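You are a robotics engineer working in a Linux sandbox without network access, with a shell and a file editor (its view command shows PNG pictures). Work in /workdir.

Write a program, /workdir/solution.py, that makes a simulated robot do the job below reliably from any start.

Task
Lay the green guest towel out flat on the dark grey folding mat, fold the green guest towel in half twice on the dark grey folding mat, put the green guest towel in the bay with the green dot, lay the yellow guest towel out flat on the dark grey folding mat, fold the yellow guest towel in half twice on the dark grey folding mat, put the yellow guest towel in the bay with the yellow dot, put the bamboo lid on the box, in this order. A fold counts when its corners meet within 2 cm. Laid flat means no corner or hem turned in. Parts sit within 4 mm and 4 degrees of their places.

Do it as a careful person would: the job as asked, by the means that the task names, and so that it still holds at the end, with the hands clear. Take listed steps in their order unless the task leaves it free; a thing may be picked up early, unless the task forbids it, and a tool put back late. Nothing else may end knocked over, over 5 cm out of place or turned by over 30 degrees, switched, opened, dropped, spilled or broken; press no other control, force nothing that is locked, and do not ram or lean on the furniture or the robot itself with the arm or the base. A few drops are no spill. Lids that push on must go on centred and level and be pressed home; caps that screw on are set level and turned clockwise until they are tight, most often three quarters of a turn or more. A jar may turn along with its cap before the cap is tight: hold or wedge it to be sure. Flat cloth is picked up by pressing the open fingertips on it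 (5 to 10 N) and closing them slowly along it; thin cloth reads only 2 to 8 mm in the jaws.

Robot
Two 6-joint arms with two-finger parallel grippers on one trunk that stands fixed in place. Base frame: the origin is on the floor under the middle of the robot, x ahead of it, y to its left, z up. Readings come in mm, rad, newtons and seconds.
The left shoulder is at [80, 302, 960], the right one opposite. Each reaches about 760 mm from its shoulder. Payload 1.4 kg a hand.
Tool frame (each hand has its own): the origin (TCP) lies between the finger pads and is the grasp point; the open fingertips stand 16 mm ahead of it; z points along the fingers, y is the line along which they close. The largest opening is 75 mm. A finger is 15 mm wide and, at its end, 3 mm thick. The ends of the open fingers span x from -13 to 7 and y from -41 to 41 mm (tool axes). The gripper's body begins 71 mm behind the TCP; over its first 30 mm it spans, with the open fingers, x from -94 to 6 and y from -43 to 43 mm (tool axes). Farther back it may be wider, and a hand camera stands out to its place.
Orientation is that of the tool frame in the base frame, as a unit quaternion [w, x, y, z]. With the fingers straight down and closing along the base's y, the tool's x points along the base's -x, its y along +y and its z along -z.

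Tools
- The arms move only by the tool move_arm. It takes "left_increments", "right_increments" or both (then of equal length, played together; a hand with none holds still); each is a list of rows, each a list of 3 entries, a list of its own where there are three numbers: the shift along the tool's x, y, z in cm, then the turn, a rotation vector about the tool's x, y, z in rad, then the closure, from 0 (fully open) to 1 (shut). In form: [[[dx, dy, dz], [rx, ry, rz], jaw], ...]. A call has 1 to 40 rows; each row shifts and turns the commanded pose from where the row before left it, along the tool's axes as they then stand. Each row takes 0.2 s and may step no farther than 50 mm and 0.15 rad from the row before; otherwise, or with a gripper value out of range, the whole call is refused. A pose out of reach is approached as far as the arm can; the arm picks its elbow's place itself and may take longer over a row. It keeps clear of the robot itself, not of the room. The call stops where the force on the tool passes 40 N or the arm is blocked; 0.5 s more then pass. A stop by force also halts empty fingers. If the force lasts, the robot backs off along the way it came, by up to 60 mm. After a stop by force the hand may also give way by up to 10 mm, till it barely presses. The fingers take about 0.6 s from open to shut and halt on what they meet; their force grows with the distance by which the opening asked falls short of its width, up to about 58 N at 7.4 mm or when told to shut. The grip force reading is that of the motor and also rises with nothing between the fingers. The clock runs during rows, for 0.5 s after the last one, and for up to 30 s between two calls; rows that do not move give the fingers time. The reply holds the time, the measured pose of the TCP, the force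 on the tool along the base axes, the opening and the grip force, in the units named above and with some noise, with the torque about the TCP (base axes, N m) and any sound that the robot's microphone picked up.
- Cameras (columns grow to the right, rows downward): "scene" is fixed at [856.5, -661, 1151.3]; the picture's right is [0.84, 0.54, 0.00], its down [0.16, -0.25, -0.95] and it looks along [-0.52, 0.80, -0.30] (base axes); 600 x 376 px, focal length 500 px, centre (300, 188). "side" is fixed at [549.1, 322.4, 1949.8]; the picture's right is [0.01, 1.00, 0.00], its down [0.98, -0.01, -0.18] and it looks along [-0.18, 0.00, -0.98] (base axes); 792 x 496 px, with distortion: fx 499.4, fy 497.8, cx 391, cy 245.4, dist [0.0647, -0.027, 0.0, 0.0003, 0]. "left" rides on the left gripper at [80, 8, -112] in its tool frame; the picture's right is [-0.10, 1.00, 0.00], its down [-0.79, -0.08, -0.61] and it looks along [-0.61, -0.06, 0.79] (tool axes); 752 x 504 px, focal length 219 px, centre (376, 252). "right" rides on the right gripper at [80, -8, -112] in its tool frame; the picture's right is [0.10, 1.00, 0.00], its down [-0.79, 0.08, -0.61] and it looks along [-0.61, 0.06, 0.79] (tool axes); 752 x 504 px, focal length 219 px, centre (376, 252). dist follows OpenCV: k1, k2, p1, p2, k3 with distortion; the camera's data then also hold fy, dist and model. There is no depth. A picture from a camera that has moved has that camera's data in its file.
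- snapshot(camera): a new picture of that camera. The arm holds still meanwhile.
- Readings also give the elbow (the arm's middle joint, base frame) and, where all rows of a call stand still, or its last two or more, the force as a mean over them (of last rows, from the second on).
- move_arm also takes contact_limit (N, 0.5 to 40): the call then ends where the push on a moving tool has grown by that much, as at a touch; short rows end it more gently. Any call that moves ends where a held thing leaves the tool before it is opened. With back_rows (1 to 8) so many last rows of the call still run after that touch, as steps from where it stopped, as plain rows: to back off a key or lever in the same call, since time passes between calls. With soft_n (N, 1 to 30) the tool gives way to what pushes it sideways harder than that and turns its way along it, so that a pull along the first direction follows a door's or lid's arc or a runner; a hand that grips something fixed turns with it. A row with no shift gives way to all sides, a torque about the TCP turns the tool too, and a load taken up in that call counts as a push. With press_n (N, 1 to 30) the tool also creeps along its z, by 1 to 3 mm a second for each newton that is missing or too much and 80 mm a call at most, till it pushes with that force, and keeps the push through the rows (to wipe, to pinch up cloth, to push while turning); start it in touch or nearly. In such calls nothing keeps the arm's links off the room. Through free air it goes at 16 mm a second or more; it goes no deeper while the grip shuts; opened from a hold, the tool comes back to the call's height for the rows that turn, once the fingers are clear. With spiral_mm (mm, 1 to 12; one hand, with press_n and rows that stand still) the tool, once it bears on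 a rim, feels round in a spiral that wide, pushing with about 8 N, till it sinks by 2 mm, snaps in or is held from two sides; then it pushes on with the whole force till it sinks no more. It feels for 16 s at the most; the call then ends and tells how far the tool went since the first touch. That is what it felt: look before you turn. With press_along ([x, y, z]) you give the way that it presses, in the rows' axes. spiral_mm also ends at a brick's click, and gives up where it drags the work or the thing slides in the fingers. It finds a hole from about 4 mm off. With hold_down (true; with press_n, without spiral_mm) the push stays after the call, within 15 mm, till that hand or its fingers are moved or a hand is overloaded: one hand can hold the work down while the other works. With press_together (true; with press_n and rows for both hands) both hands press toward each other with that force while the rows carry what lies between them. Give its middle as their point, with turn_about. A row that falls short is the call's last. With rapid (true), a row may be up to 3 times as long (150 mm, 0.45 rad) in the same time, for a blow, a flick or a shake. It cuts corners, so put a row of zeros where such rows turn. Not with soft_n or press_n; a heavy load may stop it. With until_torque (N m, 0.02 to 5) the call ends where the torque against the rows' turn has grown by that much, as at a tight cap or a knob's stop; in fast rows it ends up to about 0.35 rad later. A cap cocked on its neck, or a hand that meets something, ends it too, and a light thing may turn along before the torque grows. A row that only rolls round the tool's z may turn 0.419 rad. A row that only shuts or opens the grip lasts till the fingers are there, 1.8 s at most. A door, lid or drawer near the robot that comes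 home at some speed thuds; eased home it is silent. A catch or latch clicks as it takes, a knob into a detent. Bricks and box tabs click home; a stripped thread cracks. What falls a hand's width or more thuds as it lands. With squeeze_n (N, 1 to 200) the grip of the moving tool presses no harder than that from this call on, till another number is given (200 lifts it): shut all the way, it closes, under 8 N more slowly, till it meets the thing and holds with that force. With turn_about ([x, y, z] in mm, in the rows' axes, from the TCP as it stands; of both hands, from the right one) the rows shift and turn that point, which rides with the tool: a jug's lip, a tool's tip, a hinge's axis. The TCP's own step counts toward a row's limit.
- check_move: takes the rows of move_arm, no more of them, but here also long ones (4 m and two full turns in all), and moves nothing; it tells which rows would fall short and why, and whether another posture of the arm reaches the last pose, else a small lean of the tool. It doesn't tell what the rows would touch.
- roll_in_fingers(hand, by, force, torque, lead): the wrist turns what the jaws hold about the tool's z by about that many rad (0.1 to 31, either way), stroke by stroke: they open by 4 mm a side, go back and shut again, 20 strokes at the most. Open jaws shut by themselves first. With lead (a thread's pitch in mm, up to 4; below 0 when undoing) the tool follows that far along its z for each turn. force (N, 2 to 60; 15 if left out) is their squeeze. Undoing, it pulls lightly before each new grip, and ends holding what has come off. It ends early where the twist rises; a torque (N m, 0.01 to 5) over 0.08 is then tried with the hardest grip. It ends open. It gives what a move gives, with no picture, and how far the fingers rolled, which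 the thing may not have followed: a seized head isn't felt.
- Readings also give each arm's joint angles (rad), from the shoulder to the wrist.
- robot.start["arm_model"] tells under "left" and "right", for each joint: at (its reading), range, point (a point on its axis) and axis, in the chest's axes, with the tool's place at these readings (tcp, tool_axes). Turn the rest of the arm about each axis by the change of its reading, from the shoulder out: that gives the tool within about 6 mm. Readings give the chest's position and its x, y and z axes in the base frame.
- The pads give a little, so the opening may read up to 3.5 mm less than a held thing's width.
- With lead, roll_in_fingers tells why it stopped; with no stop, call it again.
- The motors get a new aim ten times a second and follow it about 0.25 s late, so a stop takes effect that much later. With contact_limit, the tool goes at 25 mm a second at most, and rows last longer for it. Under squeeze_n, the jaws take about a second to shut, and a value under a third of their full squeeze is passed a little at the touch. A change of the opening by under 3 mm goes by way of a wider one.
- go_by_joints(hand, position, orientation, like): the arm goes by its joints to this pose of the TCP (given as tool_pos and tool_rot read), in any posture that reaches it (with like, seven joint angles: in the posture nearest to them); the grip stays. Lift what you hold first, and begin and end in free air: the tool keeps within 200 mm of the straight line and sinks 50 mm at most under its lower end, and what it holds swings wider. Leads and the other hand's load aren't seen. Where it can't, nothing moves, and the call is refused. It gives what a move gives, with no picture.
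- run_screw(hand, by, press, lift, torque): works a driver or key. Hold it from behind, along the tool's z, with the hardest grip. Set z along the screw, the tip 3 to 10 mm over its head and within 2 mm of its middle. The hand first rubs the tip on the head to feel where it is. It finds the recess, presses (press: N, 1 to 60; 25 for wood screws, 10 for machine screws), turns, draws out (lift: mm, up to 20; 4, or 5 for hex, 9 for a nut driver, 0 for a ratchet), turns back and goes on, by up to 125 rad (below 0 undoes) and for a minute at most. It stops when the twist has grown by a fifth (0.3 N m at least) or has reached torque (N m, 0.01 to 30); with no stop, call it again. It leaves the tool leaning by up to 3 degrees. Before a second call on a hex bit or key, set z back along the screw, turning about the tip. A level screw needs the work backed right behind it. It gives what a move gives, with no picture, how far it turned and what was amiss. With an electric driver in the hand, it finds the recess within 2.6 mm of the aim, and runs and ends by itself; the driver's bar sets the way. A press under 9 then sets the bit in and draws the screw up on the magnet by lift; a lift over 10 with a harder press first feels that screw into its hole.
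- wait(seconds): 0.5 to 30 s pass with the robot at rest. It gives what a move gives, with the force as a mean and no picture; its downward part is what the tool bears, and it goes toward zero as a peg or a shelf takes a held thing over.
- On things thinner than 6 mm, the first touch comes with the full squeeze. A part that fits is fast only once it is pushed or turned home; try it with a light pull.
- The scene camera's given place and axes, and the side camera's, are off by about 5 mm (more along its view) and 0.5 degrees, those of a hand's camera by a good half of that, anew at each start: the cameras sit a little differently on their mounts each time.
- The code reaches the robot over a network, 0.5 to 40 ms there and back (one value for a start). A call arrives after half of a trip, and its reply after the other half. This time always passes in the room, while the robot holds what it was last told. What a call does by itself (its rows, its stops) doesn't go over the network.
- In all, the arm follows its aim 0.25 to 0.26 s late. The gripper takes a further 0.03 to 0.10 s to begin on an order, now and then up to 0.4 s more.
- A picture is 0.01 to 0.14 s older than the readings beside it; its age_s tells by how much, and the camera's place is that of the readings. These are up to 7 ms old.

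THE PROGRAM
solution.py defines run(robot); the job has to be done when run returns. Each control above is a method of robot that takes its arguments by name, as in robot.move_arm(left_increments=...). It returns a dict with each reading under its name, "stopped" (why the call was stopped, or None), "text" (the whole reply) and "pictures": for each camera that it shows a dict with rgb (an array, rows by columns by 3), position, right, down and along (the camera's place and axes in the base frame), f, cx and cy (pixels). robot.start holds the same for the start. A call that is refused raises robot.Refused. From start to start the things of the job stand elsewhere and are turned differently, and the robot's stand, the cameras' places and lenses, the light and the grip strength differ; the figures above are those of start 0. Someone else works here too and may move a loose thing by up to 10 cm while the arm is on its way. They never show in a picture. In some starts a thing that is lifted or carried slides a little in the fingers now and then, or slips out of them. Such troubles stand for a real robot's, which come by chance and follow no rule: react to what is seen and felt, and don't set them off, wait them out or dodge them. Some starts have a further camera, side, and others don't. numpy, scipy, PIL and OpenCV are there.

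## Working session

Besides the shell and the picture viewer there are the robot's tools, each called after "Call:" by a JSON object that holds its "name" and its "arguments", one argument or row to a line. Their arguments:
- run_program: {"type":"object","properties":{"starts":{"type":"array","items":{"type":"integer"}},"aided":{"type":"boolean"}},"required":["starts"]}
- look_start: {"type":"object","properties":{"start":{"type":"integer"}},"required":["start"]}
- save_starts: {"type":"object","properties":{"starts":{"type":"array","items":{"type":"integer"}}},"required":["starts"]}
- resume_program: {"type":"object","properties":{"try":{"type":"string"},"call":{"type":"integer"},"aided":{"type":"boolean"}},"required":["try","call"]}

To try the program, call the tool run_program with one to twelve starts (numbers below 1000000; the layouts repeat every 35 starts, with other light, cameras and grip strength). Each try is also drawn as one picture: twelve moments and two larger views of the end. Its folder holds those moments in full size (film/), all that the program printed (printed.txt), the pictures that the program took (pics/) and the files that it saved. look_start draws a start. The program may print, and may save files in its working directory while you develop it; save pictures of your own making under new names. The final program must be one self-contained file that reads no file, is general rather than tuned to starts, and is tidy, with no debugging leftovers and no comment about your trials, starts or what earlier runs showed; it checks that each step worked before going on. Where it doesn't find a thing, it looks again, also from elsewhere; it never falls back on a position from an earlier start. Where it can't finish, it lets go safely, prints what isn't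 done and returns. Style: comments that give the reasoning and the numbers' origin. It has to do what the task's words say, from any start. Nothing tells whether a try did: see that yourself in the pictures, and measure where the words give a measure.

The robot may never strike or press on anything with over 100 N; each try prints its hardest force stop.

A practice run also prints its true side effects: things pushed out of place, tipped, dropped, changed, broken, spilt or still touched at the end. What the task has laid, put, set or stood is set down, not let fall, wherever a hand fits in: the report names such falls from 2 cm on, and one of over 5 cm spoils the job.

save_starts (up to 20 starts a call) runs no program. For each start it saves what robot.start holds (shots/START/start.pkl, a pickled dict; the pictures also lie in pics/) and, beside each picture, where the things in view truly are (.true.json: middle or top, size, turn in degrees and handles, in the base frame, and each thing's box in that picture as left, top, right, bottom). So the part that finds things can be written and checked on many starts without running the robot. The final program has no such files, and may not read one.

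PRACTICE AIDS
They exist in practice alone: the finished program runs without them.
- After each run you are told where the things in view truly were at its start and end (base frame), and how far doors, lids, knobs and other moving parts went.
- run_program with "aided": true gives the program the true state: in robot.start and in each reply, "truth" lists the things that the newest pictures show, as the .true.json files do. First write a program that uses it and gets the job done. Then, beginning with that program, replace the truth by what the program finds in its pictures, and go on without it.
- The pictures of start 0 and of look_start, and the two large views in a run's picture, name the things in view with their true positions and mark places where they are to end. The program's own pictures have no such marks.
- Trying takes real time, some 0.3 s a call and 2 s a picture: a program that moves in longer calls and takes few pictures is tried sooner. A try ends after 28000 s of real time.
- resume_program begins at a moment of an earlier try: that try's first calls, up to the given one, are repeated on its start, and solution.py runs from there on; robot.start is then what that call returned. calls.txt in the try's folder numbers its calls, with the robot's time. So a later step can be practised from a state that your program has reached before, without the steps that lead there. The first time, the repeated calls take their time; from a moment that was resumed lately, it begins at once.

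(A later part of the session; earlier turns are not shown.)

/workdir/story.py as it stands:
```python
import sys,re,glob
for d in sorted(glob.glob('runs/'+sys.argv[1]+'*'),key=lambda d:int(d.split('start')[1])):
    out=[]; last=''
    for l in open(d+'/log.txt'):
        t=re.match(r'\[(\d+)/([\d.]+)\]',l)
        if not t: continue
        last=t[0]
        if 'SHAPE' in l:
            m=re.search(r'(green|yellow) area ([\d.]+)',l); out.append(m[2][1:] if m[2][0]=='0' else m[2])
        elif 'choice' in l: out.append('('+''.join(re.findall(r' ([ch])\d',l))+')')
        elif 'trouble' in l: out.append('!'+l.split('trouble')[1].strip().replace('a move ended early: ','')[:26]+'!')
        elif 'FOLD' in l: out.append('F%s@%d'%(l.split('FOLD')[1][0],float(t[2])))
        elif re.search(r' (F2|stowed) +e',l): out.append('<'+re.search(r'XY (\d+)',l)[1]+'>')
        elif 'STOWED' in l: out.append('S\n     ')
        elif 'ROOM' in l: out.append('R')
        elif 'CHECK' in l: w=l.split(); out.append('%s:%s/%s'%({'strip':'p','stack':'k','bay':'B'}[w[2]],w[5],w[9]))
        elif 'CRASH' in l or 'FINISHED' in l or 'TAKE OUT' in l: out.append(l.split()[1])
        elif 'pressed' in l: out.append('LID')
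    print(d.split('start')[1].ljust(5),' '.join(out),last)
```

```bash
cd /workdir && nproc && free -g | head -2 && python story.py 062 && sed -n 1,80p runs/062_start$(ls runs | grep 062 | head -1 | sed 's/.*start//')/log.txt | cut -c1-200
```

```text
2
               total        used        free      shared  buff/cache   available
Mem:               3           0           3           0           0           3
71    .46 R .46 (cc) 1.05 1.07 F1@119 p:4/1 p:4/7 F2@158 <17> k:20/17 !the towel's corners lie 20! .30 (c) .42 (ch) .70 (cc) .86 1.07 F1@308 p:14/10 p:15/7 !the towel's corners lie 15! .54 (c) .71 (cc) .94 (cc) 1.04 F1@442 p:19/16 !the towel's corners lie 19! .54 (c) .56 (ch) .79 (cc) 1.02 1.05 F1@602 p:26/22 !the towel's corners lie 26! .55 (c) .47 (ch) !the towel is not in the fi! .45 (ch) (cc) (c) .30 (cc) .30 (cc) .59 (ch) .56 (cc) .91 (ch) .96 1.02 1.04 R 1.04 1.07 F1@926 p:15/12 p:11/10 F2@964 <23> k:26/23 !the towel's corners lie 26! .29 (c) .57 (cc) .50 (ch) .39 (cc) .41 (ch) .43 (c) .50 (ch) .50 (ch) .46 (c) [3322/1236.9]
72    .47 R .48 (cc) 1.02 1.05 F1@118 p:4/7 p:4/16 F2@162 <32> k:24/32 !the towel's corners lie 24! .31 (c) .55 (ch) .76 (ch) 1.04 1.08 F1@319 p:13/9 p:6/5 F2@357 <21> k:28/21 !the towel's corners lie 28! .28 (c) .23 (cc) .24 (c) .65 (ch) .63 (ch) .84 (ch) .88 (ch) .55 (ch) .63 (cc) .83 (ch) .73 (ch) !out of reach! .78 (ch) .90 (ch) 1.00 (ch) 1.04 1.08 F1@871 p:11/6 p:8/8 F2@908 <13> k:21/13 !the towel's corners lie 21! .30 (c) .61 (cc) 1.02 F1@1003 p:5/5 p:13/10 F2@1039 <15> k:25/15 !the towel's corners lie 25! .28 (c) .23 (cc) (ch) (c) .36 (c) .45 (ch) .68 (cc) [3373/1214.7]
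75    .45 R .45 (cc) 1.02 (ch) .91 (cc) 1.00 (cc) 1.00 1.08 F1@222 p:4/3 p:4/6 F2@257 <20> k:27/20 !the towel's corners lie 27! .30 (c) .47 (ch) .65 (cc) 1.05 1.08 F1@394 p:17/13 !the towel's corners lie 17! .55 (c) .40 (ch) .41 (ch) (ch) .48 (cc) .57 (ch) .92 (cc) 1.03 1.06 F1@623 p:17/12 !the towel's corners lie 17! .54 (c) .56 (ch) .50 (c) .56 (c) .36 (ch) !stopped in row 4 (left han! .36 (ch) .34 (c) .45 (cc) !the towel is not in the fi! .46 (cc) !the towel is not in the fi! .46 (c) .50 (c) .57 (ch) .68 (cc) .97 (ch) .78 (cc) .95 (cc) .87 (ch) .75 (cc) [3356/1166.7]
77    .22 R .21 (c) .28 (c) .55 (ch) (c) .51 (ch) (ch) .70 (cc) .92 1.06 F1@241 p:18/16 !the towel's corners lie 18! .54 (c) .50 (cc) .42 (ch) .44 (ch) .45 (c) .37 (cc) (ch) (cc) .55 (ch) .77 (ch) !the towel is not in the fi! .71 (ch) .78 (cc) !out of reach! .99 R .99 1.06 1.06 F1@640 p:5/4 p:5/7 F2@681 <42> k:30/42 !the towel's corners lie 30! .32 (c) .43 (cc) (ch) .48 (cc) !out of reach! 1.03 1.07 F1@822 p:6/10 p:9/9 F2@860 <14> k:24/14 !the towel's corners lie 24! .29 (c) .24 (cc) (ch) (cc) (ch) (cc) !out of reach! .81 (cc) 1.01 1.06 1.06 F1@1016 p:4/1 p:6/12 F2@1050 <18> k:30/18 !the towel's corners lie 30! .28 (c) .29 (ch) (ch) (ch) (cc) (cc) .34 (c) [3302/1180.2]
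79    .46 R .46 (cc) .99 1.07 F1@131 p:4/3 p:4/7 F2@170 <20> k:21/20 !the towel's corners lie 21! .29 (c) .45 (ch) (cc) .76 (cc) 1.02 1.05 F1@306 p:19/15 !the towel's corners lie 19! .54 (c) .56 (ch) .53 (c) .37 (cc) .42 (ch) .49 (ch) .54 (ch) .61 (cc) 1.02 (ch) .80 (cc) 1.02 1.05 F1@640 p:10/4 p:6/2 F2@681 <22> k:19/22 !the towel's corners lie 19! .31 (c) .22 (ch) (cc) .28 (cc) (cc) .38 (ch) .76 .92 (ch) .97 1.05 1.07 F1@913 p:27/22 !the towel's corners lie 27! .55 (c) .47 (cc) .47 (cc) .47 (c) .39 (cc) .56 (cc) .64 (ch) (ch) (ch) (ch) .71 (cc) [3389/1164.1]
80    .35 R .36 (ch) .83 (cc) 1.03 1.07 F1@150 p:4/2 p:6/9 !the towel clings to the ri! .13 (c) .39 (ch) (cc) .38 (ch) .52 (ch) .56 (ch) !out of reach! .58 (c) .50 (ch) .60 (ch) .63 (ch) .69 (cc) .79 (ch) .90 (ch) .78 (cc) 1.04 1.06 F1@655 p:5/3 p:12/9 F2@691 <14> k:18/14 !the towel's corners lie 18! .30 (c) .42 (ch) (ch) .52 (ch) .50 (cc) 1.01 1.05 1.06 1.06 1.06 1.07 (cc) 1.00 1.03 F1@938 p:8/3 p:6/8 F2@978 <16> k:17/16 !the towel's corners lie 17! .29 (c) .42 (ch) (ch) .42 (ch) (c) .58 (ch) .79 (cc) [3306/1117.3]
81    .48 R .47 R .48 (cc) 1.03 (cc) 1.03 1.06 1.08 F1@181 p:4/1 p:6/11 F2@225 <20> k:17/20 F2@256 <21> <20> S
      B:19/20 !the towel's corners lie 19! TAKE .33 (c) .39 (ch) !out of reach! .41 (ch) !stopped in row 3 (right ha! .41 (c) .41 (c) .33 (ch) .33 (ch) !out of reach! .30 (c) .55 (ch) 1.05 1.07 1.08 1.07 1.07 1.08 1.08 1.08 1.08 (cc) !out of reach! 1.06 1.07 F1@763 p:4/26 p:12/12 F2@801 <17> k:14/17 <14> S
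      B:20/14 !the towel's corners lie 20! TAKE .43 (c) !stopped in row 15 (right h! .44 (ch) .38 (c) .38 (c) !stopped in row 5 (right ha! .38 (c) .55 (ch) .68 (cc) .99 (cc) .47 (cc) .55 (cc) .72 (ch) (cc) !out of reach! .72 (ch) !out of reach! .62 (ch) (ch) (ch) (ch) (cc) (cc) (cc) [3316/1233.1]
82    .46 R .46 (ch) .62 (ch) .52 (cc) .99 1.06 F1@201 p:17/13 !the towel's corners lie 17! .54 (c) .51 (ch) .43 (cc) .39 (ch) .40 (c) .44 (c) .42 (c) .48 (c) .50 (ch) .66 (ch) .65 (cc) 1.04 F1@577 p:19/16 !the towel's corners lie 19! .54 (c) .41 (ch) .35 (cc) .49 (ch) .36 (cc) .57 (ch) .78 (cc) !stopped in row 7 (left han! .79 (cc) 1.01 1.08 F1@866 p:17/11 !the towel's corners lie 17! .53 (c) .54 (ch) !the green towel was not fo! TAKE !the green towel was not fo! TAKE !the green towel was not fo! TAKE !the towel clings to the le! !the towel clings to the le! .34 (c) .68 (ch) [3371/1134.6]
84    .26 R .26 (ch) (c) .51 (cc) .42 (ch) .51 (cc) .50 (ch) .50 (c) .55 (c) .46 (ch) (ch) .43 (ch) (cc) .35 (ch) (ch) .43 (ch) .45 (ch) .69 (cc) 1.02 F1@467 p:5/5 p:10/9 F2@504 <16> k:20/16 !the towel's corners lie 20! .28 (c) .26 (cc) (c) .38 (ch) !out of reach! !out of reach! .42 (ch) .82 (cc) !the towel is not in the fi! .81 (cc) 1.02 F1@709 p:18/13 !the towel's corners lie 18! .55 (c) .45 (cc) .55 (ch) .90 (ch) .67 (ch) .70 (cc) 1.04 F1@935 p:15/8 !the towel's corners lie 15! .54 (c) .48 (ch) .43 (cc) .43 (c) .46 (c) .41 (c) [3331/1141.9]
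85    .46 R .46 (cc) 1.03 F1@112 p:4/2 p:5/12 F2@159 <23> k:21/23 !the towel's corners lie 21! .29 (c) .39 (c) .65 (cc) 1.02 F1@286 p:15/11 !the towel's corners lie 15! .53 (c) .57 (ch) .70 (cc) 1.03 1.05 F1@437 p:18/12 !the towel's corners lie 18! .54 (c) .42 (cc) .49 (cc) .54 (cc) .85 1.04 F1@628 p:15/10 p:9/9 F2@668 <22> k:30/22 !the towel's corners lie 30! .29 (c) .45 (ch) .86 (cc) 1.04 1.06 F1@830 p:15/9 !the towel's corners lie 15! .56 (c) .50 (cc) .98 1.00 1.05 1.05 1.07 1.07 1.08 1.08 1.08 (cc) .98 (cc) 1.03 1.07 F1@1067 p:12/8 p:4/4 !the end of the strip is no! F1@1094 !the green towel was not fo! TAKE !the towel is not in the fi! .21 (c) .19 (c) !the green towel was not fo! TAKE [3302/1259.0]
86    .44 R .44 R .44 (cc) 1.05 F1@133 p:5/1 p:4/10 F2@170 <22> k:27/22 !the towel's corners lie 27! .31 (c) .31 (ch) !the towel is not in the fi! .29 (c) .52 (ch) .48 (ch) .51 (c) .29 (cc) .56 (cc) .71 (ch) (cc) 1.01 1.06 F1@536 p:16/11 !the towel's corners lie 16! .54 (c) .40 (cc) .47 (ch) .50 (cc) .50 (c) .50 (c) .44 (c) .48 (c) .33 (ch) (ch) .35 (c) .28 (c) .27 (ch) .60 (ch) (ch) .83 (cc) .85 .95 (cc) !the towel is not in the fi! .93 (cc) 1.01 (ch) !the towel is not in the fi! 1.00 (cc) 1.04 1.04 F1@1099 p:15/11 !the towel's corners lie 15! .55 (c) .35 (cc) [3360/1174.0]
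90    .45 R .45 (cc) (ch) (ch) .58 (ch) .84 (cc) .88 (ch) !stopped in row 9 (right ha! .23 (cc) (c) .31 (cc) .46 (ch) .43 (ch) (cc) .43 (c) .43 (c) .52 (cc) .51 (ch) .49 (c) .72 (ch) .76 R .76 .81 (cc) .83 (ch) .76 (ch) .72 (cc) .86 .86 .87 (ch) .68 (ch) .72 (ch) .65 (c) .51 (ch) (ch) .73 (ch) (ch) .62 (cc) .55 (ch) .82 (cc) !the towel is not in the fi! .81 (ch) .76 (cc) 1.01 (cc) 1.04 1.08 F1@1034 p:14/11 p:17/14 !the towel's corners lie 17! .55 (c) .40 (ch) .46 (ch) [3300/1123.6]
[48/17.7] LID #19 score 0.86 doubt 0.51
[48/17.7]    est-true [0.4, 2.2] -0.3 lid-box [-27.0, -687.0] 1.0 z [740.0, 775.0] tilt 0 box [5.0, 360.0]
[48/17.7] mat [3.0, 1.0] -1.5 work [-40.0, 105.0] 0 towel box [0.0, 1.4] 0.02 lid [0.4, 2.2] -0.3 fits [229, 214, 93, 171, 202, 169, 89, 90, 198, 221]
[48/17.7]    work [-40.0, 85.0]
[54/21.4] SHAPE 1 #23 green area 0.46 whole open 0.43 top 794 at [152, 63]
[63/25.8] ROOM #31 yellow area 0.43 depth 80.0
[83/37.0]    pinch  ('r', 4.4, 51.0)
[126/48.9] SHAPE 2 #47 green area 0.46 whole open 0.43 top 794 at [152, 63]
[126/48.9]    choice 0.0 c2:34 c3:22
[154/60.7]    pinch  ('l', 5.2, 33.7) ('r', 4.0, 51.0)
[175/67.0]    taut 206.5 233.31 -1.0
[204/78.8] SHAPE 3 #69 green area 1.05 whole open 0.99 top 749 far-left-near-right [248, 252, 256, 252] diag 354 358 at [18, 25]
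[219/89.7] SHAPE 4 #80 green area 1.07 whole open 1.0 top 748 far-left-near-right [253, 255, 255, 254] diag 362 358 at [7, 6]
[264/107.0]    pinch  ('l', 4.8, 44.1) ('r', 5.2, 43.7)
[267/107.0]    pinched: corners along closing line [-102, -101, 100, 102] miss [-2, -1] [-1, 1]
[299/119.6] FOLD1 #100 green size [125.9, 256.1] filled 1.01 area 0.523 yaw -2
[304/124.8] CHECK strip #103 seen 4 only 4 true 1 tol 15 out 12
[310/129.9] CHECK strip #106 seen 4 only 4 true 7 tol 15 out 12
[329/144.4]    pinch 56.0 ('r', 9.2, 50.6)
[341/148.2]    top      tip [44, -28, 73] lean 0.46 e [76, 76, -13, -23] n [30, 31, 18, 17] z [7, 13, 109, 85] seen-true [1.0, 4.0] seen-end [34.0, 42.0]
[349/151.1]    end right way 1 flap 33.05 moved 214.75 z 29.22
[363/158.1] FOLD2 #128 green size [147.7, 124.7] filled 1.01 area 0.297 yaw 5
[363/158.1]    strip: L2-L1 [0, 1] L3-L4 [1, 7]
[363/158.1]    F2       e [0, 0, 11, -4] n [0, 0, 9, 2] z [4, 10, 19, 30] XY 17 top 33
[373/166.0] CHECK stack #134 seen 20 only 20 true 17 tol 17 out 12
[373/166.0]    trouble the towel's corners lie 20 mm apart
[381/171.0] SHAPE 5 #140 green area 0.30 whole open 0.27 top 773 at [3, 54]
[381/171.0]    choice 0.0 c1:93
[424/185.9]    pinch 24.0 ('l', 4.0, 14.9)
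[467/199.4] SHAPE 6 #159 green area 0.42 PART open 0.4 top 779 at [-59, 68]
[467/199.4]    choice 0.0 c2:28 h1:9
[493/211.1] #168 L 8 [337, 136, 766] F [0.0, -0.4, 0.7] w 8.4 6.7 R 8 [404, 27, 772] F [-1.6, -0.8, 1.6] w 8.8 0.2 stopped in row 5 (right hand): the held thing left the tool; the commanded pose is no
[505/216.8]    closing a move ended early: stopped in row 5 (right hand): the held thing left the tool; the commanded pose is now the measured one
[517/219.8]    pinch  ('l', 8.4, 6.6) ('r', 2.8, 22.8)
[538/226.6]    taut 163.36 187.94 -1.0
[579/243.7] SHAPE 7 #183 green area 0.70 whole open 0.67 top 778 at [17, 23]
[579/243.7]    choice 0.0 c2:33 c1:32
[608/255.0]    pinch  ('l', 6.0, 37.0) ('r', 6.4, 36.3)
[627/259.5]    taut 169.47 204.22 -1.0
[656/270.0] SHAPE 8 #203 green area 0.86 whole open 0.8 top 765 far-left-near-right [222, 254, 203, 256] diag 330 334 at [7, 9]
[675/280.6] SHAPE 9 #213 green area 1.07 whole open 1.0 top 751 far-left-near-right [254, 257, 258, 261] diag 365 363 at [-4, -12]
[701/295.2]    pinch  ('l', 4.0, 51.1) ('r', 4.4, 51.0)
[705/295.2]    pinched: corners along closing line [-111, 102, 98, -113] miss [-2, 1] [2, -1]
[743/308.4] FOLD1 #236 green size [127.8, 258.3] filled 1.01 area 0.535 yaw -1
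[748/313.4] CHECK strip #239 seen 14 only 14 true 10 tol 15 out 12
[755/318.3] CHECK strip #242 seen 15 only 15 true 7 tol 15 out 12
[755/318.3]    trouble the towel's corners lie 15 mm apart
[766/324.9] SHAPE 10 #248 green area 0.54 whole open 0.51 top 758 at [-6, -2]
[766/324.9]    choice 0.0 c1:22
[790/335.1]    pinch 24.0 ('l', 0.0, 39.0)
[811/343.0]    pinch 31.0 ('l', 2.8, 50.4)
[848/355.4] SHAPE 11 #271 green area 0.71 whole open 0.68 top 770 at [-49, 45]
[848/355.4]    choice 0.0 c3:31 c0:33
[875/366.4]    pinch  ('l', 4.4, 37.6) ('r', 4.4, 31.7)
[895/371.1]    taut 192.5 214.6 -1.0
[924/381.5] SHAPE 12 #291 green area 0.94 whole open 0.87 top 779 at [0, 9]
[924/381.5]    choice 0.0 c1:31 c2:33
[972/398.5]    pinch  ('l', 4.0, 32.2) ('r', 4.0, 51.3)
[999/403.7]    taut 210.81 235.93 1.0
[1037/413.2] SHAPE 13 #314 green area 1.04 whole open 0.98 top 748 far-left-near-right [257, 253, 251, 253] diag 360 357 at [10, 0]
[1071/429.3]    pinch  ('l', 4.4, 51.1) ('r', 4.4, 50.9)
[1075/429.3]    pinched: corners along closing line [102, -109, -111, 97] miss [1, 1] [1, -2]
[1114/442.3] FOLD1 #338 green size [128.8, 256.1] filled 1.01 area 0.534 yaw -2
[1121/447.6] CHECK strip #341 seen 19 only 19 true 16 tol 15 out 12
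[1121/447.6]    trouble the towel's corners lie 19 mm apart
[1131/454.3] SHAPE 14 #347 green area 0.54 whole open 0.51 top 761 at [-4, 0]
[1131/454.3]    choice 0.0 c3:23
[1151/462.6] #354 R 8 [449, -114, 766] F [0.5, -0.2, 0.4] w 4.0 0.0 stopped in row 5 (right hand): the held thing left the tool; the commanded pose is now the measured one
[1155/463.8]    closing a move ended early: stopped in row 5 (right hand): the held thing left the tool; the commanded pose is now the measured one
[1164/466.5]    pinch 24.0 ('r', 0.0, 39.6)
[1188/476.9]    pinch 31.0 ('r', 0.0, 33.9)
[1212/486.1]    pinch 38.0 ('r', 3.6, 50.9)
[1255/499.1] SHAPE 15 #381 green area 0.56 whole open 0.54 top 773 at [-44, -17]
[1255/499.1]    choice 0.0 c1:33 h2:30
[1286/511.6]    pinch  ('l', 4.4, 31.9) ('r', 6.4, 38.1)
[1306/516.4]    taut 122.54 157.62 -1.0
[1345/529.2] SHAPE 16 #401 green area 0.79 whole open 0.75 top 761 at [24, 5]
[1345/529.2]    choice 0.0 c1:35 c0:30
[1348/529.2]    refused 18.77
[1368/540.6]    pinch  ('l', 3.2, 50.7) ('r', 4.4, 36.2)
```

```bash
cd /workdir && python f2s.py 061 062 && cat f1s.py && python f1s.py 062 | tail -60
```

```text
061_start6     right 1 flap 35 moved 203 len 256 rest0 [128, 54] turn0 [-129, 56] rest moved [-5, 0] landed [0, -6] L34 [17, 1] was [-1, 2] XY 17 at [419   9]
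061_start8     left  -1 flap 36 moved 197 len 256 rest0 [130, 48] turn0 [-128, 52] rest moved [-3, 1] landed [-11, -2] L34 [20, 0] was [-2, 4] XY 23 at [426  32]
061_start8     right 1 flap 35 moved 205 len 260 rest0 [127, 54] turn0 [-129, 56] rest moved [-4, 3] landed [0, 8] L34 [14, -8] was [8, -6] XY 19 at [425   5]
061_start10    right 1 flap 35 moved 206 len 262 rest0 [127, 56] turn0 [-131, 52] rest moved [-6, 0] landed [-18, 16] L34 [30, -19] was [-11, -20] XY 49 at [429   1]
061_start10    right 1 flap 35 moved 203 len 258 rest0 [125, 55] turn0 [-132, 54] rest moved [-6, 7] landed [-7, 6] L34 [9, -1] was [8, 0] XY 17 at [424 -13]
061_start10    right 1 flap 36 moved 201 len 257 rest0 [128, 55] turn0 [-128, 58] rest moved [-12, 2] landed [6, 1] L34 [15, 1] was [3, 2] XY 15 at [421  -3]
061_start10    right 1 flap 34 moved 203 len 255 rest0 [129, 55] turn0 [-129, 60] rest moved [-5, 6] landed [-19, 16] L34 [25, -3] was [-2, -9] XY 40 at [422   1]
061_start13    left  -1 flap 36 moved 199 len 255 rest0 [129, 54] turn0 [-128, 52] rest moved [-6, 6] landed [-11, 9] L34 [16, 3] was [0, 5] XY 21 at [475  84]
061_start13    right 1 flap 34 moved 204 len 257 rest0 [127, 55] turn0 [-129, 58] rest moved [-7, 0] landed [1, -1] L34 [9, 4] was [4, 5] XY 16 at [426  -4]
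061_start13    right 1 flap 37 moved 198 len 252 rest0 [127, 55] turn0 [-130, 54] rest moved [-9, 4] landed [-3, 1] L34 [16, 3] was [2, 2] XY 16 at [425   0]
061_start17    left  1 flap 43 moved 170 len 256 rest0 [127, 53] turn0 [-127, 52] rest moved [-19, 7] landed [-8, -2] L34 [10, -9] was [9, -11] XY 16 at [425  80]
061_start18    right 1 flap 35 moved 196 len 254 rest0 [127, 56] turn0 [-130, 54] rest moved [-2, 1] landed [-18, -1] L34 [26, 0] was [0, 1] XY 35 at [422   3]
061_start21    right 1 flap 36 moved 198 len 257 rest0 [126, 56] turn0 [-131, 51] rest moved [-16, 8] landed [-2, 2] L34 [9, 6] was [7, 9] XY 11 at [424 -47]
061_start22    right -1 flap 41 moved 179 len 253 rest0 [128, 56] turn0 [-128, 52] rest moved [-19, 5] landed [-4, -3] L34 [14, 0] was [3, 5] XY 14 at [423 -57]
061_start23    left  -1 flap 35 moved 199 len 256 rest0 [130, 54] turn0 [-126, 57] rest moved [-12, 5] landed [-6, 10] L34 [13, 0] was [5, 1] XY 16 at [464  81]
061_start23    left  1 flap 41 moved 175 len 255 rest0 [126, 56] turn0 [-131, 54] rest moved [-25, 6] landed [-3, 5] L34 [12, 4] was [4, 5] XY 12 at [426   3]
061_start23    right 1 flap 34 moved 206 len 254 rest0 [127, 52] turn0 [-130, 51] rest moved [-2, 4] landed [9, 18] L34 [15, 4] was [1, 9] XY 29 at [428  -2]
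061_start25    left  1 flap 40 moved 180 len 257 rest0 [128, 50] turn0 [-128, 55] rest moved [-21, 9] landed [-17, 2] L34 [8, 7] was [10, 11] XY 26 at [442  81]
061_start26    right 1 flap 36 moved 199 len 256 rest0 [127, 52] turn0 [-129, 53] rest moved [-2, -1] landed [-11, 7] L34 [15, 6] was [0, 8] XY 19 at [438 -27]
061_start26    right 1 flap 33 moved 207 len 255 rest0 [129, 51] turn0 [-128, 53] rest moved [4, 2] landed [-19, 8] L34 [13, 0] was [2, 6] XY 26 at [437 -29]
062_start71    right 1 flap 33 moved 215 len 256 rest0 [127, 55] turn0 [-129, 52] rest moved [-6, -1] landed [4, 5] L34 [16, 4] was [0, 7] XY 16 at [420 -10]
062_start71    right 1 flap 34 moved 217 len 260 rest0 [126, 58] turn0 [-130, 56] rest moved [-15, 6] landed [-1, -4] L34 [22, 6] was [9, 5] XY 23 at [419  -9]
062_start72    right 1 flap 34 moved 214 len 256 rest0 [127, 53] turn0 [-130, 50] rest moved [0, -3] landed [10, 14] L34 [18, 13] was [0, 16] XY 32 at [455  41]
062_start72    left  1 flap 43 moved 180 len 257 rest0 [126, 58] turn0 [-129, 53] rest moved [-24, 5] landed [9, -12] L34 [10, 4] was [3, 4] XY 20 at [462  61]
062_start72    left  1 flap 41 moved 189 len 258 rest0 [127, 57] turn0 [-130, 56] rest moved [-19, 2] landed [5, 4] L34 [11, 4] was [5, 6] XY 12 at [459  60]
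062_start72    left  1 flap 42 moved 178 len 254 rest0 [127, 52] turn0 [-130, 47] rest moved [-20, 4] landed [-1, -7] L34 [11, 9] was [4, 9] XY 15 at [469  60]
062_start75    right 1 flap 34 moved 213 len 256 rest0 [127, 55] turn0 [-130, 52] rest moved [1, -5] landed [-8, 6] L34 [20, 3] was [2, 6] XY 20 at [424  24]
062_start77    right 1 flap 33 moved 222 len 257 rest0 [126, 51] turn0 [-129, 54] rest moved [-4, 1] landed [12, 31] L34 [17, 5] was [1, 7] XY 42 at [463  52]
062_start77    left  1 flap 41 moved 190 len 258 rest0 [128, 56] turn0 [-130, 55] rest moved [-21, 5] landed [0, -9] L34 [12, 1] was [8, 3] XY 14 at [469  74]
062_start77    left  1 flap 40 moved 186 len 256 rest0 [127, 55] turn0 [-131, 51] rest moved [-25, 4] landed [8, -11] L34 [-16, -9] was [-4, -11] XY 18 at [471  76]
062_start79    right 1 flap 37 moved 205 len 257 rest0 [127, 53] turn0 [-130, 51] rest moved [-7, 2] landed [7, -1] L34 [19, 6] was [0, 7] XY 20 at [ 433 -100]
062_start79    right 1 flap 36 moved 208 len 257 rest0 [126, 56] turn0 [-130, 58] rest moved [-11, 1] landed [13, 0] L34 [16, -7] was [1, -2] XY 21 at [421 -84]
062_start80    right 1 flap 34 moved 212 len 258 rest0 [129, 55] turn0 [-128, 55] rest moved [4, -3] landed [-5, 5] L34 [-13, -3] was [-5, -7] XY 14 at [422 -18]
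062_start80    right 1 flap 32 moved 214 len 254 rest0 [128, 53] turn0 [-130, 50] rest moved [9, -4] landed [-6, 6] L34 [16, 3] was [4, 7] XY 16 at [426 -15]
062_start81    right 1 flap 34 moved 212 len 258 rest0 [128, 55] turn0 [-131, 53] rest moved [-4, -2] landed [3, 12] L34 [14, 10] was [3, 11] XY 20 at [445 -21]
062_start81    right 1 flap 34 moved 217 len 263 rest0 [119, 50] turn0 [-130, 56] rest moved [1, 5] landed [1, 2] L34 [8, 6] was [12, 3] XY 17 at [443 -22]
062_start84    left  1 flap 41 moved 186 len 255 rest0 [127, 53] turn0 [-130, 50] rest moved [-21, 6] landed [0, -11] L34 [14, 6] was [6, 7] XY 15 at [464  63]
062_start85    right 1 flap 33 moved 212 len 254 rest0 [127, 52] turn0 [-130, 50] rest moved [-5, 2] landed [6, 11] L34 [16, 12] was [2, 12] XY 22 at [436  23]
062_start85    right 1 flap 34 moved 212 len 257 rest0 [128, 56] turn0 [-130, 53] rest moved [-7, 2] landed [8, -11] L34 [13, 3] was [8, 5] XY 21 at [436  18]
062_start86    right 1 flap 36 moved 207 len 256 rest0 [125, 52] turn0 [-130, 51] rest moved [-13, 7] landed [13, -1] L34 [16, 9] was [-3, 10] XY 22 at [446 -57]
import pickle,glob,sys,re,numpy as np
from dev import *
rows=[]
for d in sorted(glob.glob('runs/'+sys.argv[1]+'*'),key=lambda d:int(d.split('start')[1])):
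    try: F=pickle.load(open(d+'/folds.pkl','rb')); S=pickle.load(open(d+'/shapes.pkl','rb'))
    except: continue
    log=open(d+'/log.txt').read().split('\n'); pin=[l for l in log if 'pinched:' in l]; k=0; lastcall=-99
    for f in F:
        if f['k']!=1: continue
        sh=[s for s in S if s['call']<f['call'] and s['n']][-1]
        if sh['call']==lastcall: continue
        lastcall=sh['call']
        C=f['C']; p,yaw,half=f['block']; N=heading(yaw); E=heading(yaw+np.pi/2)
        C0=sh['C']; m=C0.mean(0); lab=''.join(str(int(np.argmax((C0-m)@(a*N+b*E)))) for a,b in((1,1),(1,-1),(-1,-1),(-1,1)))
        fl,fr,nr,nl=map(int,lab)
        # top = near half?
        out=[]
        for far,near in((fl,nl),(fr,nr)):
            top,low=(far,near) if C[far,2]>C[near,2] else (near,far)
            D=C[top]-C[low]; out.append('%s n%+3d e%+3d'%('F' if top==far else 'N',D@N,D@E))
        print(d[-2:],lab,'L',out[0],'R',out[1],'open',sh['truth']['lies_open'],'z',C0[:,2].astype(int)-740,'yaw0 %+d'%np.degrees(bearing(C0[fl]+C0[fr]-C0[nl]-C0[nr])),'yaw %+d'%np.degrees(yaw),'sides',[int(dist(C0[a],C0[b])) for a,b in((fl,fr),(fl,nl),(nl,nr),(fr,nr),(fl,nr),(fr,nl))],pin[k].split('line')[1]); k+=1
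71 3210 L F n +0 e +0 R F n +6 e +0 open 1.0 z [3 3 5 3] yaw0 -2 yaw -3 sides [253, 255, 255, 255, 361, 358]  [-102, -101, 100, 102] miss [-2, -1] [-1, 1]
71 1230 L F n -8 e -4 R F n -6 e -1 open 1.0 z [11  3  7  3] yaw0 +3 yaw -3 sides [255, 257, 257, 257, 366, 361]  [-111, 102, 98, -113] miss [-2, 1] [2, -1]
71 0321 L F n-15 e +4 R F n -7 e +6 open 0.98 z [3 7 6 3] yaw0 +0 yaw -3 sides [258, 251, 251, 254, 358, 358]  [102, -109, -111, 97] miss [1, 1] [1, -2]
71 0123 L F n-19 e+11 R F n +5 e+11 open 0.99 z [4 3 3 5] yaw0 -1 yaw -3 sides [248, 256, 259, 256, 357, 362]  [90, 100, -105, -107] miss [-1, -1] [-1, 1]
71 2103 L F n -9 e +7 R F n +4 e +9 open 1.0 z [3 3 3 7] yaw0 +0 yaw -3 sides [254, 257, 258, 257, 362, 362]  [-104, 99, 104, -108] miss [-1, 0] [-2, 0]
72 3210 L F n +6 e +2 R F n+16 e +0 open 0.98 z [3 3 5 3] yaw0 +0 yaw -1 sides [254, 254, 254, 256, 357, 362]  [-106, -100, 103, 101] miss [-6, 0] [0, -2]
72 1230 L F n -6 e +6 R F n +4 e +2 open 1.0 z [8 3 4 3] yaw0 -5 yaw +0 sides [257, 256, 253, 258, 361, 364]  [-110, 102, 102, -104] miss [-3, 0] [2, 0]
72 0123 L F n -4 e +3 R F n +5 e +5 open 1.0 z [11  3  3  3] yaw0 +0 yaw -2 sides [255, 251, 255, 256, 355, 364]  [101, 101, -101, -110] miss [-3, 2] [-1, 0]
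72 1032 L F n +1 e +5 R F n +8 e +4 open 0.96 z [4 6 4 5] yaw0 -2 yaw +0 sides [250, 249, 258, 251, 359, 354]  [102, 104, -102, -102] miss [-2, 0] [-2, -1]
75 1032 L F n +2 e +0 R F n +5 e +2 open 1.0 z [3 3 5 4] yaw0 +5 yaw -2 sides [255, 257, 254, 256, 365, 357]  [102, 101, -105, -104] miss [-5, 1] [-3, -1]
75 2103 L F n -8 e +9 R F n+11 e +7 open 1.0 z [3 3 3 5] yaw0 +3 yaw -3 sides [259, 257, 256, 258, 363, 365]  [-101, 99, 103, -112] miss [-1, 3] [0, -2]
75 3012 L F n-12 e +2 R F n +0 e +5 open 0.99 z [4 3 4 8] yaw0 -2 yaw -3 sides [257, 255, 255, 255, 359, 362]  [98, -104, -106, 104] miss [-3, 1] [-2, -1]
77 3012 L F n-11 e+10 R F n +6 e +9 open 1.0 z [3 3 4 4] yaw0 -4 yaw +0 sides [250, 254, 258, 257, 364, 357]  [99, -108, -105, 105] miss [-3, 1] [-3, -1]
77 3210 L F n +4 e -1 R F n +6 e +1 open 0.99 z [ 3  7  6 11] yaw0 +1 yaw -1 sides [252, 248, 259, 258, 362, 357]  [-105, -105, 101, 100] miss [-5, 1] [-2, -1]
77 0321 L F n -7 e +6 R F n +2 e +8 open 1.0 z [3 8 6 3] yaw0 +1 yaw +0 sides [259, 257, 256, 257, 364, 362]  [103, -108, -107, 98] miss [-3, 0] [-1, -3]
77 3210 L F n -1 e +0 R N n-10 e -4 open 1.0 z [3 6 3 3] yaw0 +10 yaw -1 sides [255, 252, 257, 253, 358, 362]  [-108, -102, 101, 101] miss [-1, 0] [0, 0]
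79 3210 L F n +2 e +0 R F n +6 e +0 open 1.0 z [3 3 8 3] yaw0 -3 yaw -1 sides [255, 255, 254, 255, 364, 357]  [-92, -105, 98, 107] miss [3, -1] [-1, -1]
79 3012 L F n-15 e +0 R F n -6 e +1 open 0.98 z [10  5  3  3] yaw0 -2 yaw -3 sides [258, 256, 254, 250, 362, 358]  [95, -113, -109, 103] miss [1, -2] [1, 1]
79 3012 L F n -4 e +1 R F n -2 e +0 open 0.98 z [5 4 5 3] yaw0 +3 yaw -2 sides [258, 253, 251, 255, 362, 357]  [103, -108, -113, 98] miss [-2, -1] [3, 0]
79 0123 L F n-19 e+11 R F n +0 e +9 open 1.0 z [4 3 3 3] yaw0 -2 yaw -2 sides [257, 255, 257, 255, 364, 360]  [94, 99, -102, -104] miss [0, -1] [-1, 0]
80 3210 L F n -1 e -1 R F n +7 e +3 open 1.0 z [ 3  3  5 10] yaw0 -1 yaw -2 sides [255, 254, 257, 257, 362, 360]  [-102, -104, 101, 101] miss [-1, 2] [-1, -2]
80 2301 L F n +0 e +3 R N n -6 e -5 open 0.99 z [7 3 6 3] yaw0 -3 yaw -3 sides [252, 253, 258, 255, 363, 356]  [-102, -100, 97, 98] miss [-1, 2] [0, 0]
80 3210 L F n -2 e +1 R F n +6 e +4 open 0.98 z [3 4 6 8] yaw0 -2 yaw -3 sides [258, 254, 250, 250, 357, 357]  [-102, -103, 99, 103] miss [-1, 3] [-1, -2]
81 3210 L F n +0 e +0 R F n+10 e +3 open 1.0 z [3 5 3 4] yaw0 +2 yaw +0 sides [257, 257, 258, 258, 364, 364]  [-97, -103, 99, 105] miss [1, 1] [-3, -2]
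81 2301 L F n -4 e+25 R F n +2 e+12 open 1.0 z [12  3  3  7] yaw0 +1 yaw -1 sides [258, 256, 254, 256, 367, 357]  [-105, -109, 100, 96] miss [-1, 1] [-2, -1]
82 2103 L F n-11 e +6 R F n +1 e +6 open 1.0 z [3 3 7 4] yaw0 +1 yaw -2 sides [255, 256, 255, 255, 357, 365]  [-102, 101, 104, -108] miss [-1, 1] [-1, -1]
82 2301 L F n-10 e+11 R N n-19 e-12 open 0.98 z [8 5 3 3] yaw0 +3 yaw +1 sides [248, 249, 257, 250, 354, 357]  [-101, -108, 89, 111] miss [-4, 1] [-1, -3]
82 3012 L F n-10 e -2 R F n -7 e +2 open 1.0 z [11  3  3  3] yaw0 +3 yaw -2 sides [256, 258, 256, 254, 362, 362]  [99, -108, -112, 101] miss [-2, 0] [0, -1]
84 0321 L F n -2 e +4 R F n +6 e +6 open 0.96 z [3 4 3 6] yaw0 -3 yaw -3 sides [258, 250, 248, 253, 358, 355]  [102, -98, -103, 99] miss [-3, 2] [-1, -3]
84 2301 L F n-10 e +7 R F n +3 e +4 open 0.95 z [14  3  7  8] yaw0 -1 yaw -3 sides [248, 251, 255, 247, 349, 358]  [-100, -112, 100, 99] miss [-3, 2] [-1, -3]
84 1230 L F n -5 e +6 R F n+14 e +7 open 0.98 z [3 3 7 3] yaw0 +0 yaw +0 sides [250, 254, 258, 252, 355, 362]  [-109, 100, 102, -104] miss [-4, 0] [0, -2]
85 3210 L F n +0 e +2 R F n+11 e +2 open 0.97 z [3 3 7 3] yaw0 -2 yaw +0 sides [249, 247, 257, 252, 355, 355]  [-109, -101, 103, 100] miss [-3, 1] [-1, -2]
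85 0321 L F n-11 e +1 R F n -5 e +3 open 0.97 z [3 7 5 4] yaw0 +2 yaw +0 sides [258, 250, 247, 256, 356, 359]  [88, -111, -107, 101] miss [-3, 2] [-2, -3]
85 3012 L F n-11 e +3 R F n -2 e +1 open 1.0 z [9 3 4 3] yaw0 -3 yaw -3 sides [258, 255, 254, 254, 362, 360]  [94, -102, -111, 103] miss [-1, 2] [1, -1]
85 2301 L F n -7 e +6 R F n +4 e +8 open 0.98 z [9 6 3 3] yaw0 +2 yaw -2 sides [258, 249, 252, 256, 355, 363]  [-100, -113, 104, 100] miss [-2, 2] [-1, -1]
85 2301 L F n -6 e +6 R F n +3 e +8 open 1.0 z [10  3  3  3] yaw0 +0 yaw +0 sides [258, 256, 254, 256, 364, 359]  [-104, -108, 103, 100] miss [-2, 1] [-1, -2]
85 3012 L F n -8 e +1 R F n +3 e +0 open 1.0 z [7 3 3 3] yaw0 +0 yaw -2 sides [258, 257, 254, 257, 362, 362]  [99, -102, -110, 103] miss [-1, 1] [-2, 1]
86 3210 L F n +0 e +0 R F n+10 e -2 open 0.98 z [3 3 4 4] yaw0 +1 yaw -1 sides [251, 252, 255, 250, 353, 360]  [-97, -104, 98, 100] miss [1, 2] [-2, 0]
86 3210 L F n -7 e +7 R F n +9 e +3 open 0.99 z [ 3 10  3  7] yaw0 +7 yaw -1 sides [255, 254, 255, 254, 356, 364]  [-100, -107, 98, 101] miss [1, 1] [-2, -1]
86 3012 L F n -6 e +8 R F n+16 e +7 open 0.98 z [8 3 5 3] yaw0 +3 yaw +0 sides [245, 256, 258, 249, 357, 356]  [101, -103, -112, 100] miss [0, 3] [3, -2]
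90 2103 L F n -5 e +9 R N n-11 e -8 open 1.0 z [3 3 3 3] yaw0 -1 yaw -1 sides [258, 256, 255, 256, 365, 359]  [-103, 99, 103, -100] miss [-2, 1] [0, -1]
```

```bash
cd /workdir && ls runs | sed 's/_start.*//' | sort | uniq -c | awk '{printf "%s:%s ",$2,$1}'; echo; for r in $(ls runs | sed 's/_start.*//' | sort -u); do n=$(ls runs/${r}_*/shapes.pkl 2>/dev/null | wc -l); [ $n -gt 0 ] && echo -n "$r:$n "; done; echo; du -sh runs; df -h /workdir | tail -1; ls *.py; cat top.py; cat mont.py
```

```text
004:1 005:1 006:1 007:4 008:1 009:3 010:4 011:1 012:1 013:1 014:1 015:1 016:1 017:1 018:6 019:1 020:1 021:1 022:1 023:1 024:1 025:1 026:1 027:1 028:1 029:1 030:1 031:12 032:1 033:1 034:1 035:1 036:1 037:1 038:1 039:1 040:2 041:1 042:1 043:1 044:1 045:1 046:1 047:1 048:1 049:1 050:1 051:1 052:1 053:1 054:1 055:1 056:1 057:1 058:1 059:1 060:1 061:12 062:12 
018:6 027:1 031:12 040:2 061:12 062:12 
6.7G	runs
/dev/vda        252G  8.5G   73G  11% /
build.py
cu.py
cz.py
cz1.py
det.py
dev.py
dist.py
errfit.py
ex2.py
ex3.py
ex4.py
ex5.py
ex6.py
f1m.py
f1r.py
f1s.py
f1stat.py
f2.py
f2s.py
f2v.py
first.py
hue.py
kin.py
loc.py
mc.py
mc2.py
mock.py
mont.py
pk.py
pk2.py
raw.py
rg.py
seq.py
show.py
sol_060.py
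solution.py
story.py
summ.py
t1.py
t10.py
t2.py
t3.py
t4.py
t5.py
t6.py
t7.py
t8.py
t9.py
t_mat.py
top.py
tv.py
vis.py
"""top views of logged folds: top.py RUN [k]"""
import sys,glob,pickle
from dev import *
from mont import mont
def view(run,S,i):
    s=S[i-1]; v=View(dict(s['pic'],rgb=cv2.imread(run+'/'+s['file'])[...,::-1])); v.p,v.R=s['fit'][:2]; return v
def topview(v,p,yaw,half,z=748,cell=0.6):
    g=Map(Block(p,yaw,half,z),cell); im=np.exp(np.nan_to_num(g.colours(v)))-4
    return g,np.ascontiguousarray(np.clip(im*1.7,0,255).astype(np.uint8)[...,::-1])
if __name__=='__main__':
    ims=[];lab=[]
    for run in sorted(glob.glob('runs/'+sys.argv[1]+'*')):
        if not os.path.exists(run+'/folds.pkl'): continue
        S=pickle.load(open(run+'/shots.pkl','rb'))
        for f in pickle.load(open(run+'/folds.pkl','rb')):
            if len(sys.argv)>2 and str(f['k']) not in sys.argv[2]: continue
            for i in f['views'][:int(sys.argv[4]) if len(sys.argv)>4 else 2]:
                p,yaw,half=f['block']; g,im=topview(view(run,S,i),p,yaw,(90,90 if f['k']==2 else 150))
                if f['C'] is not None:
                    for k,c in enumerate(g.cells(f['C'])): cv2.circle(im,(int(c[1]),int(c[0])),2,(0,0,255),-1)
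                ims.append(im); lab.append(run[5:].replace('_start','/')+' %s%d'%(f['colour'][0],f['call']))
    cols=int(sys.argv[3]) if len(sys.argv)>3 else 4
    mont(ims,'view/a.png',cols,min(420,1500//cols),lab)
def masked(run,S,i):
    s=S[i-1]
    class R: start=s['r']
    b=Body(R); v=b.hand_view(b.arms[HANDS.index(s['cam'])],dict(s['pic'],rgb=cv2.imread(run+'/'+s['file'])[...,::-1])); v.p,v.R=s['fit'][:2]; return v
import sys,cv2,numpy as np
def mont(files,out,cols,w,labels=None):
    ims=[]
    for i,f in enumerate(files):
        im=cv2.imread(f) if isinstance(f,str) else f
        if im is None: im=np.zeros((100,160,3),np.uint8)
        h=int(im.shape[0]*w/im.shape[1]); im=cv2.resize(im,(w,h),interpolation=cv2.INTER_AREA)
        cv2.putText(im,str(labels[i]) if labels else (f if isinstance(f,str) else '')[-28:],(3,14),0,0.45,(0,255,255),1)
        ims.append(im)
    H=max(i.shape[0] for i in ims)
    rows=(len(ims)+cols-1)//cols
    M=np.zeros((rows*H,cols*w,3),np.uint8)
    for k,im in enumerate(ims):
        M[k//cols*H:k//cols*H+im.shape[0],k%cols*w:k%cols*w+w]=im
    cv2.imwrite(out,M)
if __name__=='__main__':
    mont(sys.argv[4:],sys.argv[1],int(sys.argv[2]),int(sys.argv[3]))
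```

```bash
cd /workdir && cat src/b_cam.py
```

```text
# ---------------------------------------------------------------------------------------------
# Pictures
# ---------------------------------------------------------------------------------------------

class View:
    """A picture and the camera that took it. log holds the logarithm of the colours: ratios of
    colours, which shading leaves alone, are differences there. Pixels hidden by the hand are NaN."""

    def __init__(self, picture):
        self.p = vec(*picture["position"])
        self.R = Rotation.from_matrix(np.array([picture["right"], picture["down"], picture["along"]]).T).as_matrix()
        self.focal = vec(picture["f"], picture.get("fy", picture["f"]))
        self.centre = vec(picture["cx"], picture["cy"]) - 0.5
        self.distortion = picture.get("dist")
        self.log = np.log(np.asarray(picture["rgb"], np.float32)[..., :3] + 4)

    def pixels(self, points):
        c = (points - self.p) @ self.R
        u = c[..., :2] / np.maximum(c[..., 2:], 1e-3)
        if self.distortion is not None:
            k1, k2, _, _, k3 = self.distortion        # the tangential terms stay below a tenth of a pixel
            r = np.minimum((u * u).sum(-1, keepdims=True), 1.5)
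            u = u * (1 + r * (k1 + r * (k2 + r * k3)))
        return np.clip(u * self.focal + self.centre, -9000, 9000)

    def sample(self, pixels):
        """Log colours at an (n, m, 2) array of pixels."""
        pixels = pixels.astype(np.float32)
        return cv2.remap(self.log, pixels[..., 0], pixels[..., 1], cv2.INTER_LINEAR, borderValue=(np.nan,) * 3)

    def moved(self, change, pivot):
        """The same picture with the camera shifted, and turned about pivot."""
        other = copy.copy(self)
        turn = rot(change[3:])
        other.p, other.R = pivot + turn @ (self.p - pivot) + change[:3], turn @ self.R
        return other

    def hide(self, hulls):
        """Blank the convex bodies with these corner points."""
        mask = np.zeros(self.log.shape[:2], np.uint8)
        for points in hulls:
            points = points[(points - self.p) @ self.R[:, 2] > 5]
            if len(points) > 2:
                cv2.fillConvexPoly(mask, cv2.convexHull(self.pixels(points).astype(np.int32)), 1)
        self.log[cv2.dilate(mask, np.ones((9, 9), np.uint8)) > 0] = np.nan

    def without(self, blocks):
        other = copy.copy(self)
        other.log = self.log.copy()
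        other.hide([block.corners() for block in blocks])
        return other


def hand_hulls(p, R, width):
    """Corner points of the two wedge-shaped fingers and of the gripper's body."""
    wedge = vec((7, -1, 18), (-13, -1, 18), (7, 5, 18), (-13, 5, 18), (8, -1, -71), (8, 26, -60),
                (8, 26, -75), (-94, 26, -60), (-94, -1, -60)) + (0, width / 2, 0)
    body = vec(*[(x, y, z) for x in (8, -94) for y in (-46, 46) for z in (-62, -135)])
    return [points @ R.T + p for points in (wedge, wedge * (1, -1, 1), body)]


def ramp(values, low, high):
    """0 up to low, 1 from high on; low may be the greater."""
    return np.clip((values - low) / (high - low), 0, 1)


def tints(colours):
    """Lightness, and how much greener and bluer than red. Against the mat, the table is (0.5, 0.13, 0.16),
    the green towel (0, 0.22, 0), the yellow one (0.25, -0.17, -0.77) and bamboo (0.4, -0.23, -0.7)."""
    return colours.mean(-1), colours[..., 1] - colours[..., 0], colours[..., 2] - colours[..., 0]


def bamboo(colours):
    """1 for bamboo (and the yellow towel), 0 for grey, blue, green and red."""
    return ramp(colours[..., 1] - colours[..., 2], 0.03, 0.45) * ramp(tints(colours)[1], 0.2, 0.05)


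def green(colours):
    _, greener, bluer = tints(colours)
    return ramp(np.minimum(greener + 0.09, greener - bluer), 0.02, 0.21)       # sheen takes 0.1 off the green


class Outline:
    """Straight edges of a known thing, sampled every 10 mm, each with the kind of edge it is."""

    def __init__(self, lines):
        samples = []
        for a, b, kind in lines:
            a, b = vec(*a), vec(*b)
            count = max(1, int(np.linalg.norm(b - a) / 10))
            samples += [(a + (b - a) * (k + 0.5) / count, unit(b - a), kind) for k in range(count)]
        self.points, self.along, self.kinds = (np.array(column) for column in zip(*samples))

    def placed(self, p, R):
        other = copy.copy(self)
        other.points, other.along = self.points @ R.T + p, self.along @ R.T
        return other


def rectangle(half_x, half_y, z, kind):
    """Anticlockwise, so that the outside lies to the right of each edge."""
    corners = [(-half_x, -half_y, z), (half_x, -half_y, z), (half_x, half_y, z), (-half_x, half_y, z)]
    return [(corners[k - 1], corners[k], kind) for k in range(4)]


MAT_EDGE, MAT_LINE, BAMBOO_EDGE = range(3)
MAT_OUTLINE = Outline(rectangle(*MAT, 0, MAT_EDGE)
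                      + [((t * MAT[0], 15 - MAT[1], 0), (t * MAT[0], MAT[1] - 15, 0), MAT_LINE) for t in (-.5, 0, .5)]
                      + [((15 - MAT[0], t * MAT[1], 0), (MAT[0] - 15, t * MAT[1], 0), MAT_LINE) for t in (-.5, 0, .5)])


def edge_strength(profiles, kinds):
    """How much each place along each profile (inside to outside) looks like its kind of edge; 1 is a clear one."""
    def shifted(k):
        return profiles[:, 4 + k:profiles.shape[1] - 4 + k]

    def light(k):
        return shifted(k).mean(2)

    inside, outside = (shifted(-2) + shifted(-3)) / 2, (shifted(2) + shifted(3)) / 2
    change = outside - inside
    bluer, greener = change[..., 2] - change[..., 0], change[..., 1] - change[..., 0]
    grey = (np.abs(inside[..., 2] - inside[..., 0] - 0.05) < 0.25) & \
           (np.abs(inside[..., 1] - (inside[..., 0] + inside[..., 2]) / 2) < 0.12)
    # The table is lighter than the mat and some 0.15 bluer; the printed lines are a tenth lighter.
    border = (light(1) - light(-1)) / 0.2 * grey * np.clip((bluer - 0.02) / 0.06, 0, 1) * \
             (bluer < 0.45) * (greener > 0.02) * (greener < 0.35)
    line = (light(0) - np.maximum(inside.mean(2), outside.mean(2))) / 0.06 * grey * (np.abs(change).max(2) < 0.1)
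    rim = (bamboo(shifted(-1)) - bamboo(shifted(1))) * 1.5 * (bamboo(inside) > 0.6) * (bamboo(outside) < 0.4)
    return np.maximum(np.nan_to_num(np.choose(kinds[:, None], [border, line, rim])), 0)


def edge_search(view, outline, pivot, reach):
    """Edge strengths up to reach pixels to either side of each sample, and how a change of the camera moves it."""
    u = view.pixels(outline.points)
    rows, columns = view.log.shape[:2]
    seen = ((outline.points - view.p) @ view.R[:, 2] > 40) & (u > -reach).all(1) & (u < (columns + reach, rows + reach)).all(1)
    if seen.sum() < 5:
        return None
    points, along, u = outline.points[seen], outline.along[seen], u[seen]
    tangent = view.pixels(points + 5 * along) - view.pixels(points - 5 * along)
    normal = tangent[:, ::-1] * (-1, 1) / np.maximum(np.linalg.norm(tangent, axis=1), 1e-6)[:, None]
    normal[((view.pixels(points + np.cross(along, UP)) - u) * normal).sum(1) < 0] *= -1
    across = np.arange(-reach - 4, reach + 5)
    grid = (u[:, None, None] + normal[:, None, None] * across[:, None, None]
            + tangent[:, None, None] * np.linspace(-0.5, 0.5, 7)[:, None])
    profiles = view.sample(grid.reshape(len(u), -1, 2)).reshape(len(u), len(across), 7, 3).mean(2)
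    slopes = np.stack([((view.moved(d, pivot).pixels(points) - u) * normal).sum(1) / d.sum()
                       for d in np.diag([0.1] * 3 + [1e-3] * 3)], 1)
    return edge_strength(profiles, outline.kinds[seen]), slopes, outline.kinds[seen]


def align(view, outline, pivot, expected, covariance):
    """The change of the camera's pose that lays the outline onto its edges in the picture.

    Random changes drawn from the prior are scored first, in ever narrower windows, then a robust least
    squares fit finishes. Returns the change, its information matrix and the number of samples that fit.
    """
    prior, root = np.linalg.inv(covariance), np.linalg.cholesky(covariance)
    draws = np.random.default_rng(0).normal(size=(3000, 6)) @ root.T
    draws[0] = 0
    change = expected.copy()
    for reach, share, blur in ((60, 1.0, 4), (30, 0.45, 2), (14, 0.2, 1)):
        found = edge_search(view.moved(change, pivot), outline, pivot + change[:3], reach)
        if found is None:
            return expected, prior, 0
        strength, slopes, kinds = found
        strength = np.minimum(strength, 1) * np.where(kinds == MAT_LINE, 0.4, 1)[:, None]
        strength = ndimage.gaussian_filter1d(ndimage.maximum_filter1d(strength, 2 * blur + 1, axis=1), blur / 1.5, axis=1)
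        places = np.clip(np.rint(share * draws @ slopes.T + reach).astype(int), 0, 2 * reach)
        off = change + share * draws - expected
        scores = strength[np.arange(len(strength)), places].sum(1) - 0.5 * ((off @ prior) * off).sum(1)
        change = change + share * draws[scores.argmax()]
    for reach in (7, 4, 3, 3):
        found = edge_search(view.moved(change, pivot), outline, pivot + change[:3], reach)
        if found is None:
            return expected, prior, 0
        strength, slopes, _ = found
        k = strength[:, 1:-1].argmax(1) + 1
        before, peak, after = (strength[np.arange(len(k)), k + j] for j in (-1, 0, 1))
        offsets = k - reach + np.clip((before - after) / np.minimum(2 * (before + after - 2 * peak), -1e-6), -0.5, 0.5)
        trust = np.minimum(peak, 1) * (peak > 0.35) * (peak >= np.maximum(before, after))
        step = np.zeros(6)
        for _ in range(8):
            misses = offsets - slopes @ step
            weights = trust / (1 + (5 * misses / reach) ** 2) / 0.7 ** 2        # an edge is good to 0.7 px
            information = slopes.T @ (slopes * weights[:, None])
            step = np.linalg.solve(information + prior, slopes.T @ (weights * offsets) - prior @ (change - expected))
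        change = np.r_[change[:3] + step[:3], rotvec(rot(step[3:]) @ rot(change[3:]))]
    return change, information + 1e-3 * prior, int(((trust > 0) & (np.abs(misses) < 1)).sum())


def placed_view(arm, view, mat):
    """The arm's view with its camera placed truly; what it shows of the mat also refines the arm's errors."""
    pivot = arm.reading[0]
    terms = arm.error_terms(*arm.reading)
    change = terms @ arm.errors
    covariance = terms @ np.linalg.inv(arm.information) @ terms.T + np.diag(vec(1.5, 1.5, 1.5, .005, .005, .005) ** 2)
    fitted, information, view.fits = align(view, MAT_OUTLINE.placed(mat.p, mat.R), pivot, change, covariance)
    if view.fits >= 40:
        change = fitted
        arm.learn(terms, fitted, information)
    return view.moved(change, pivot)
```

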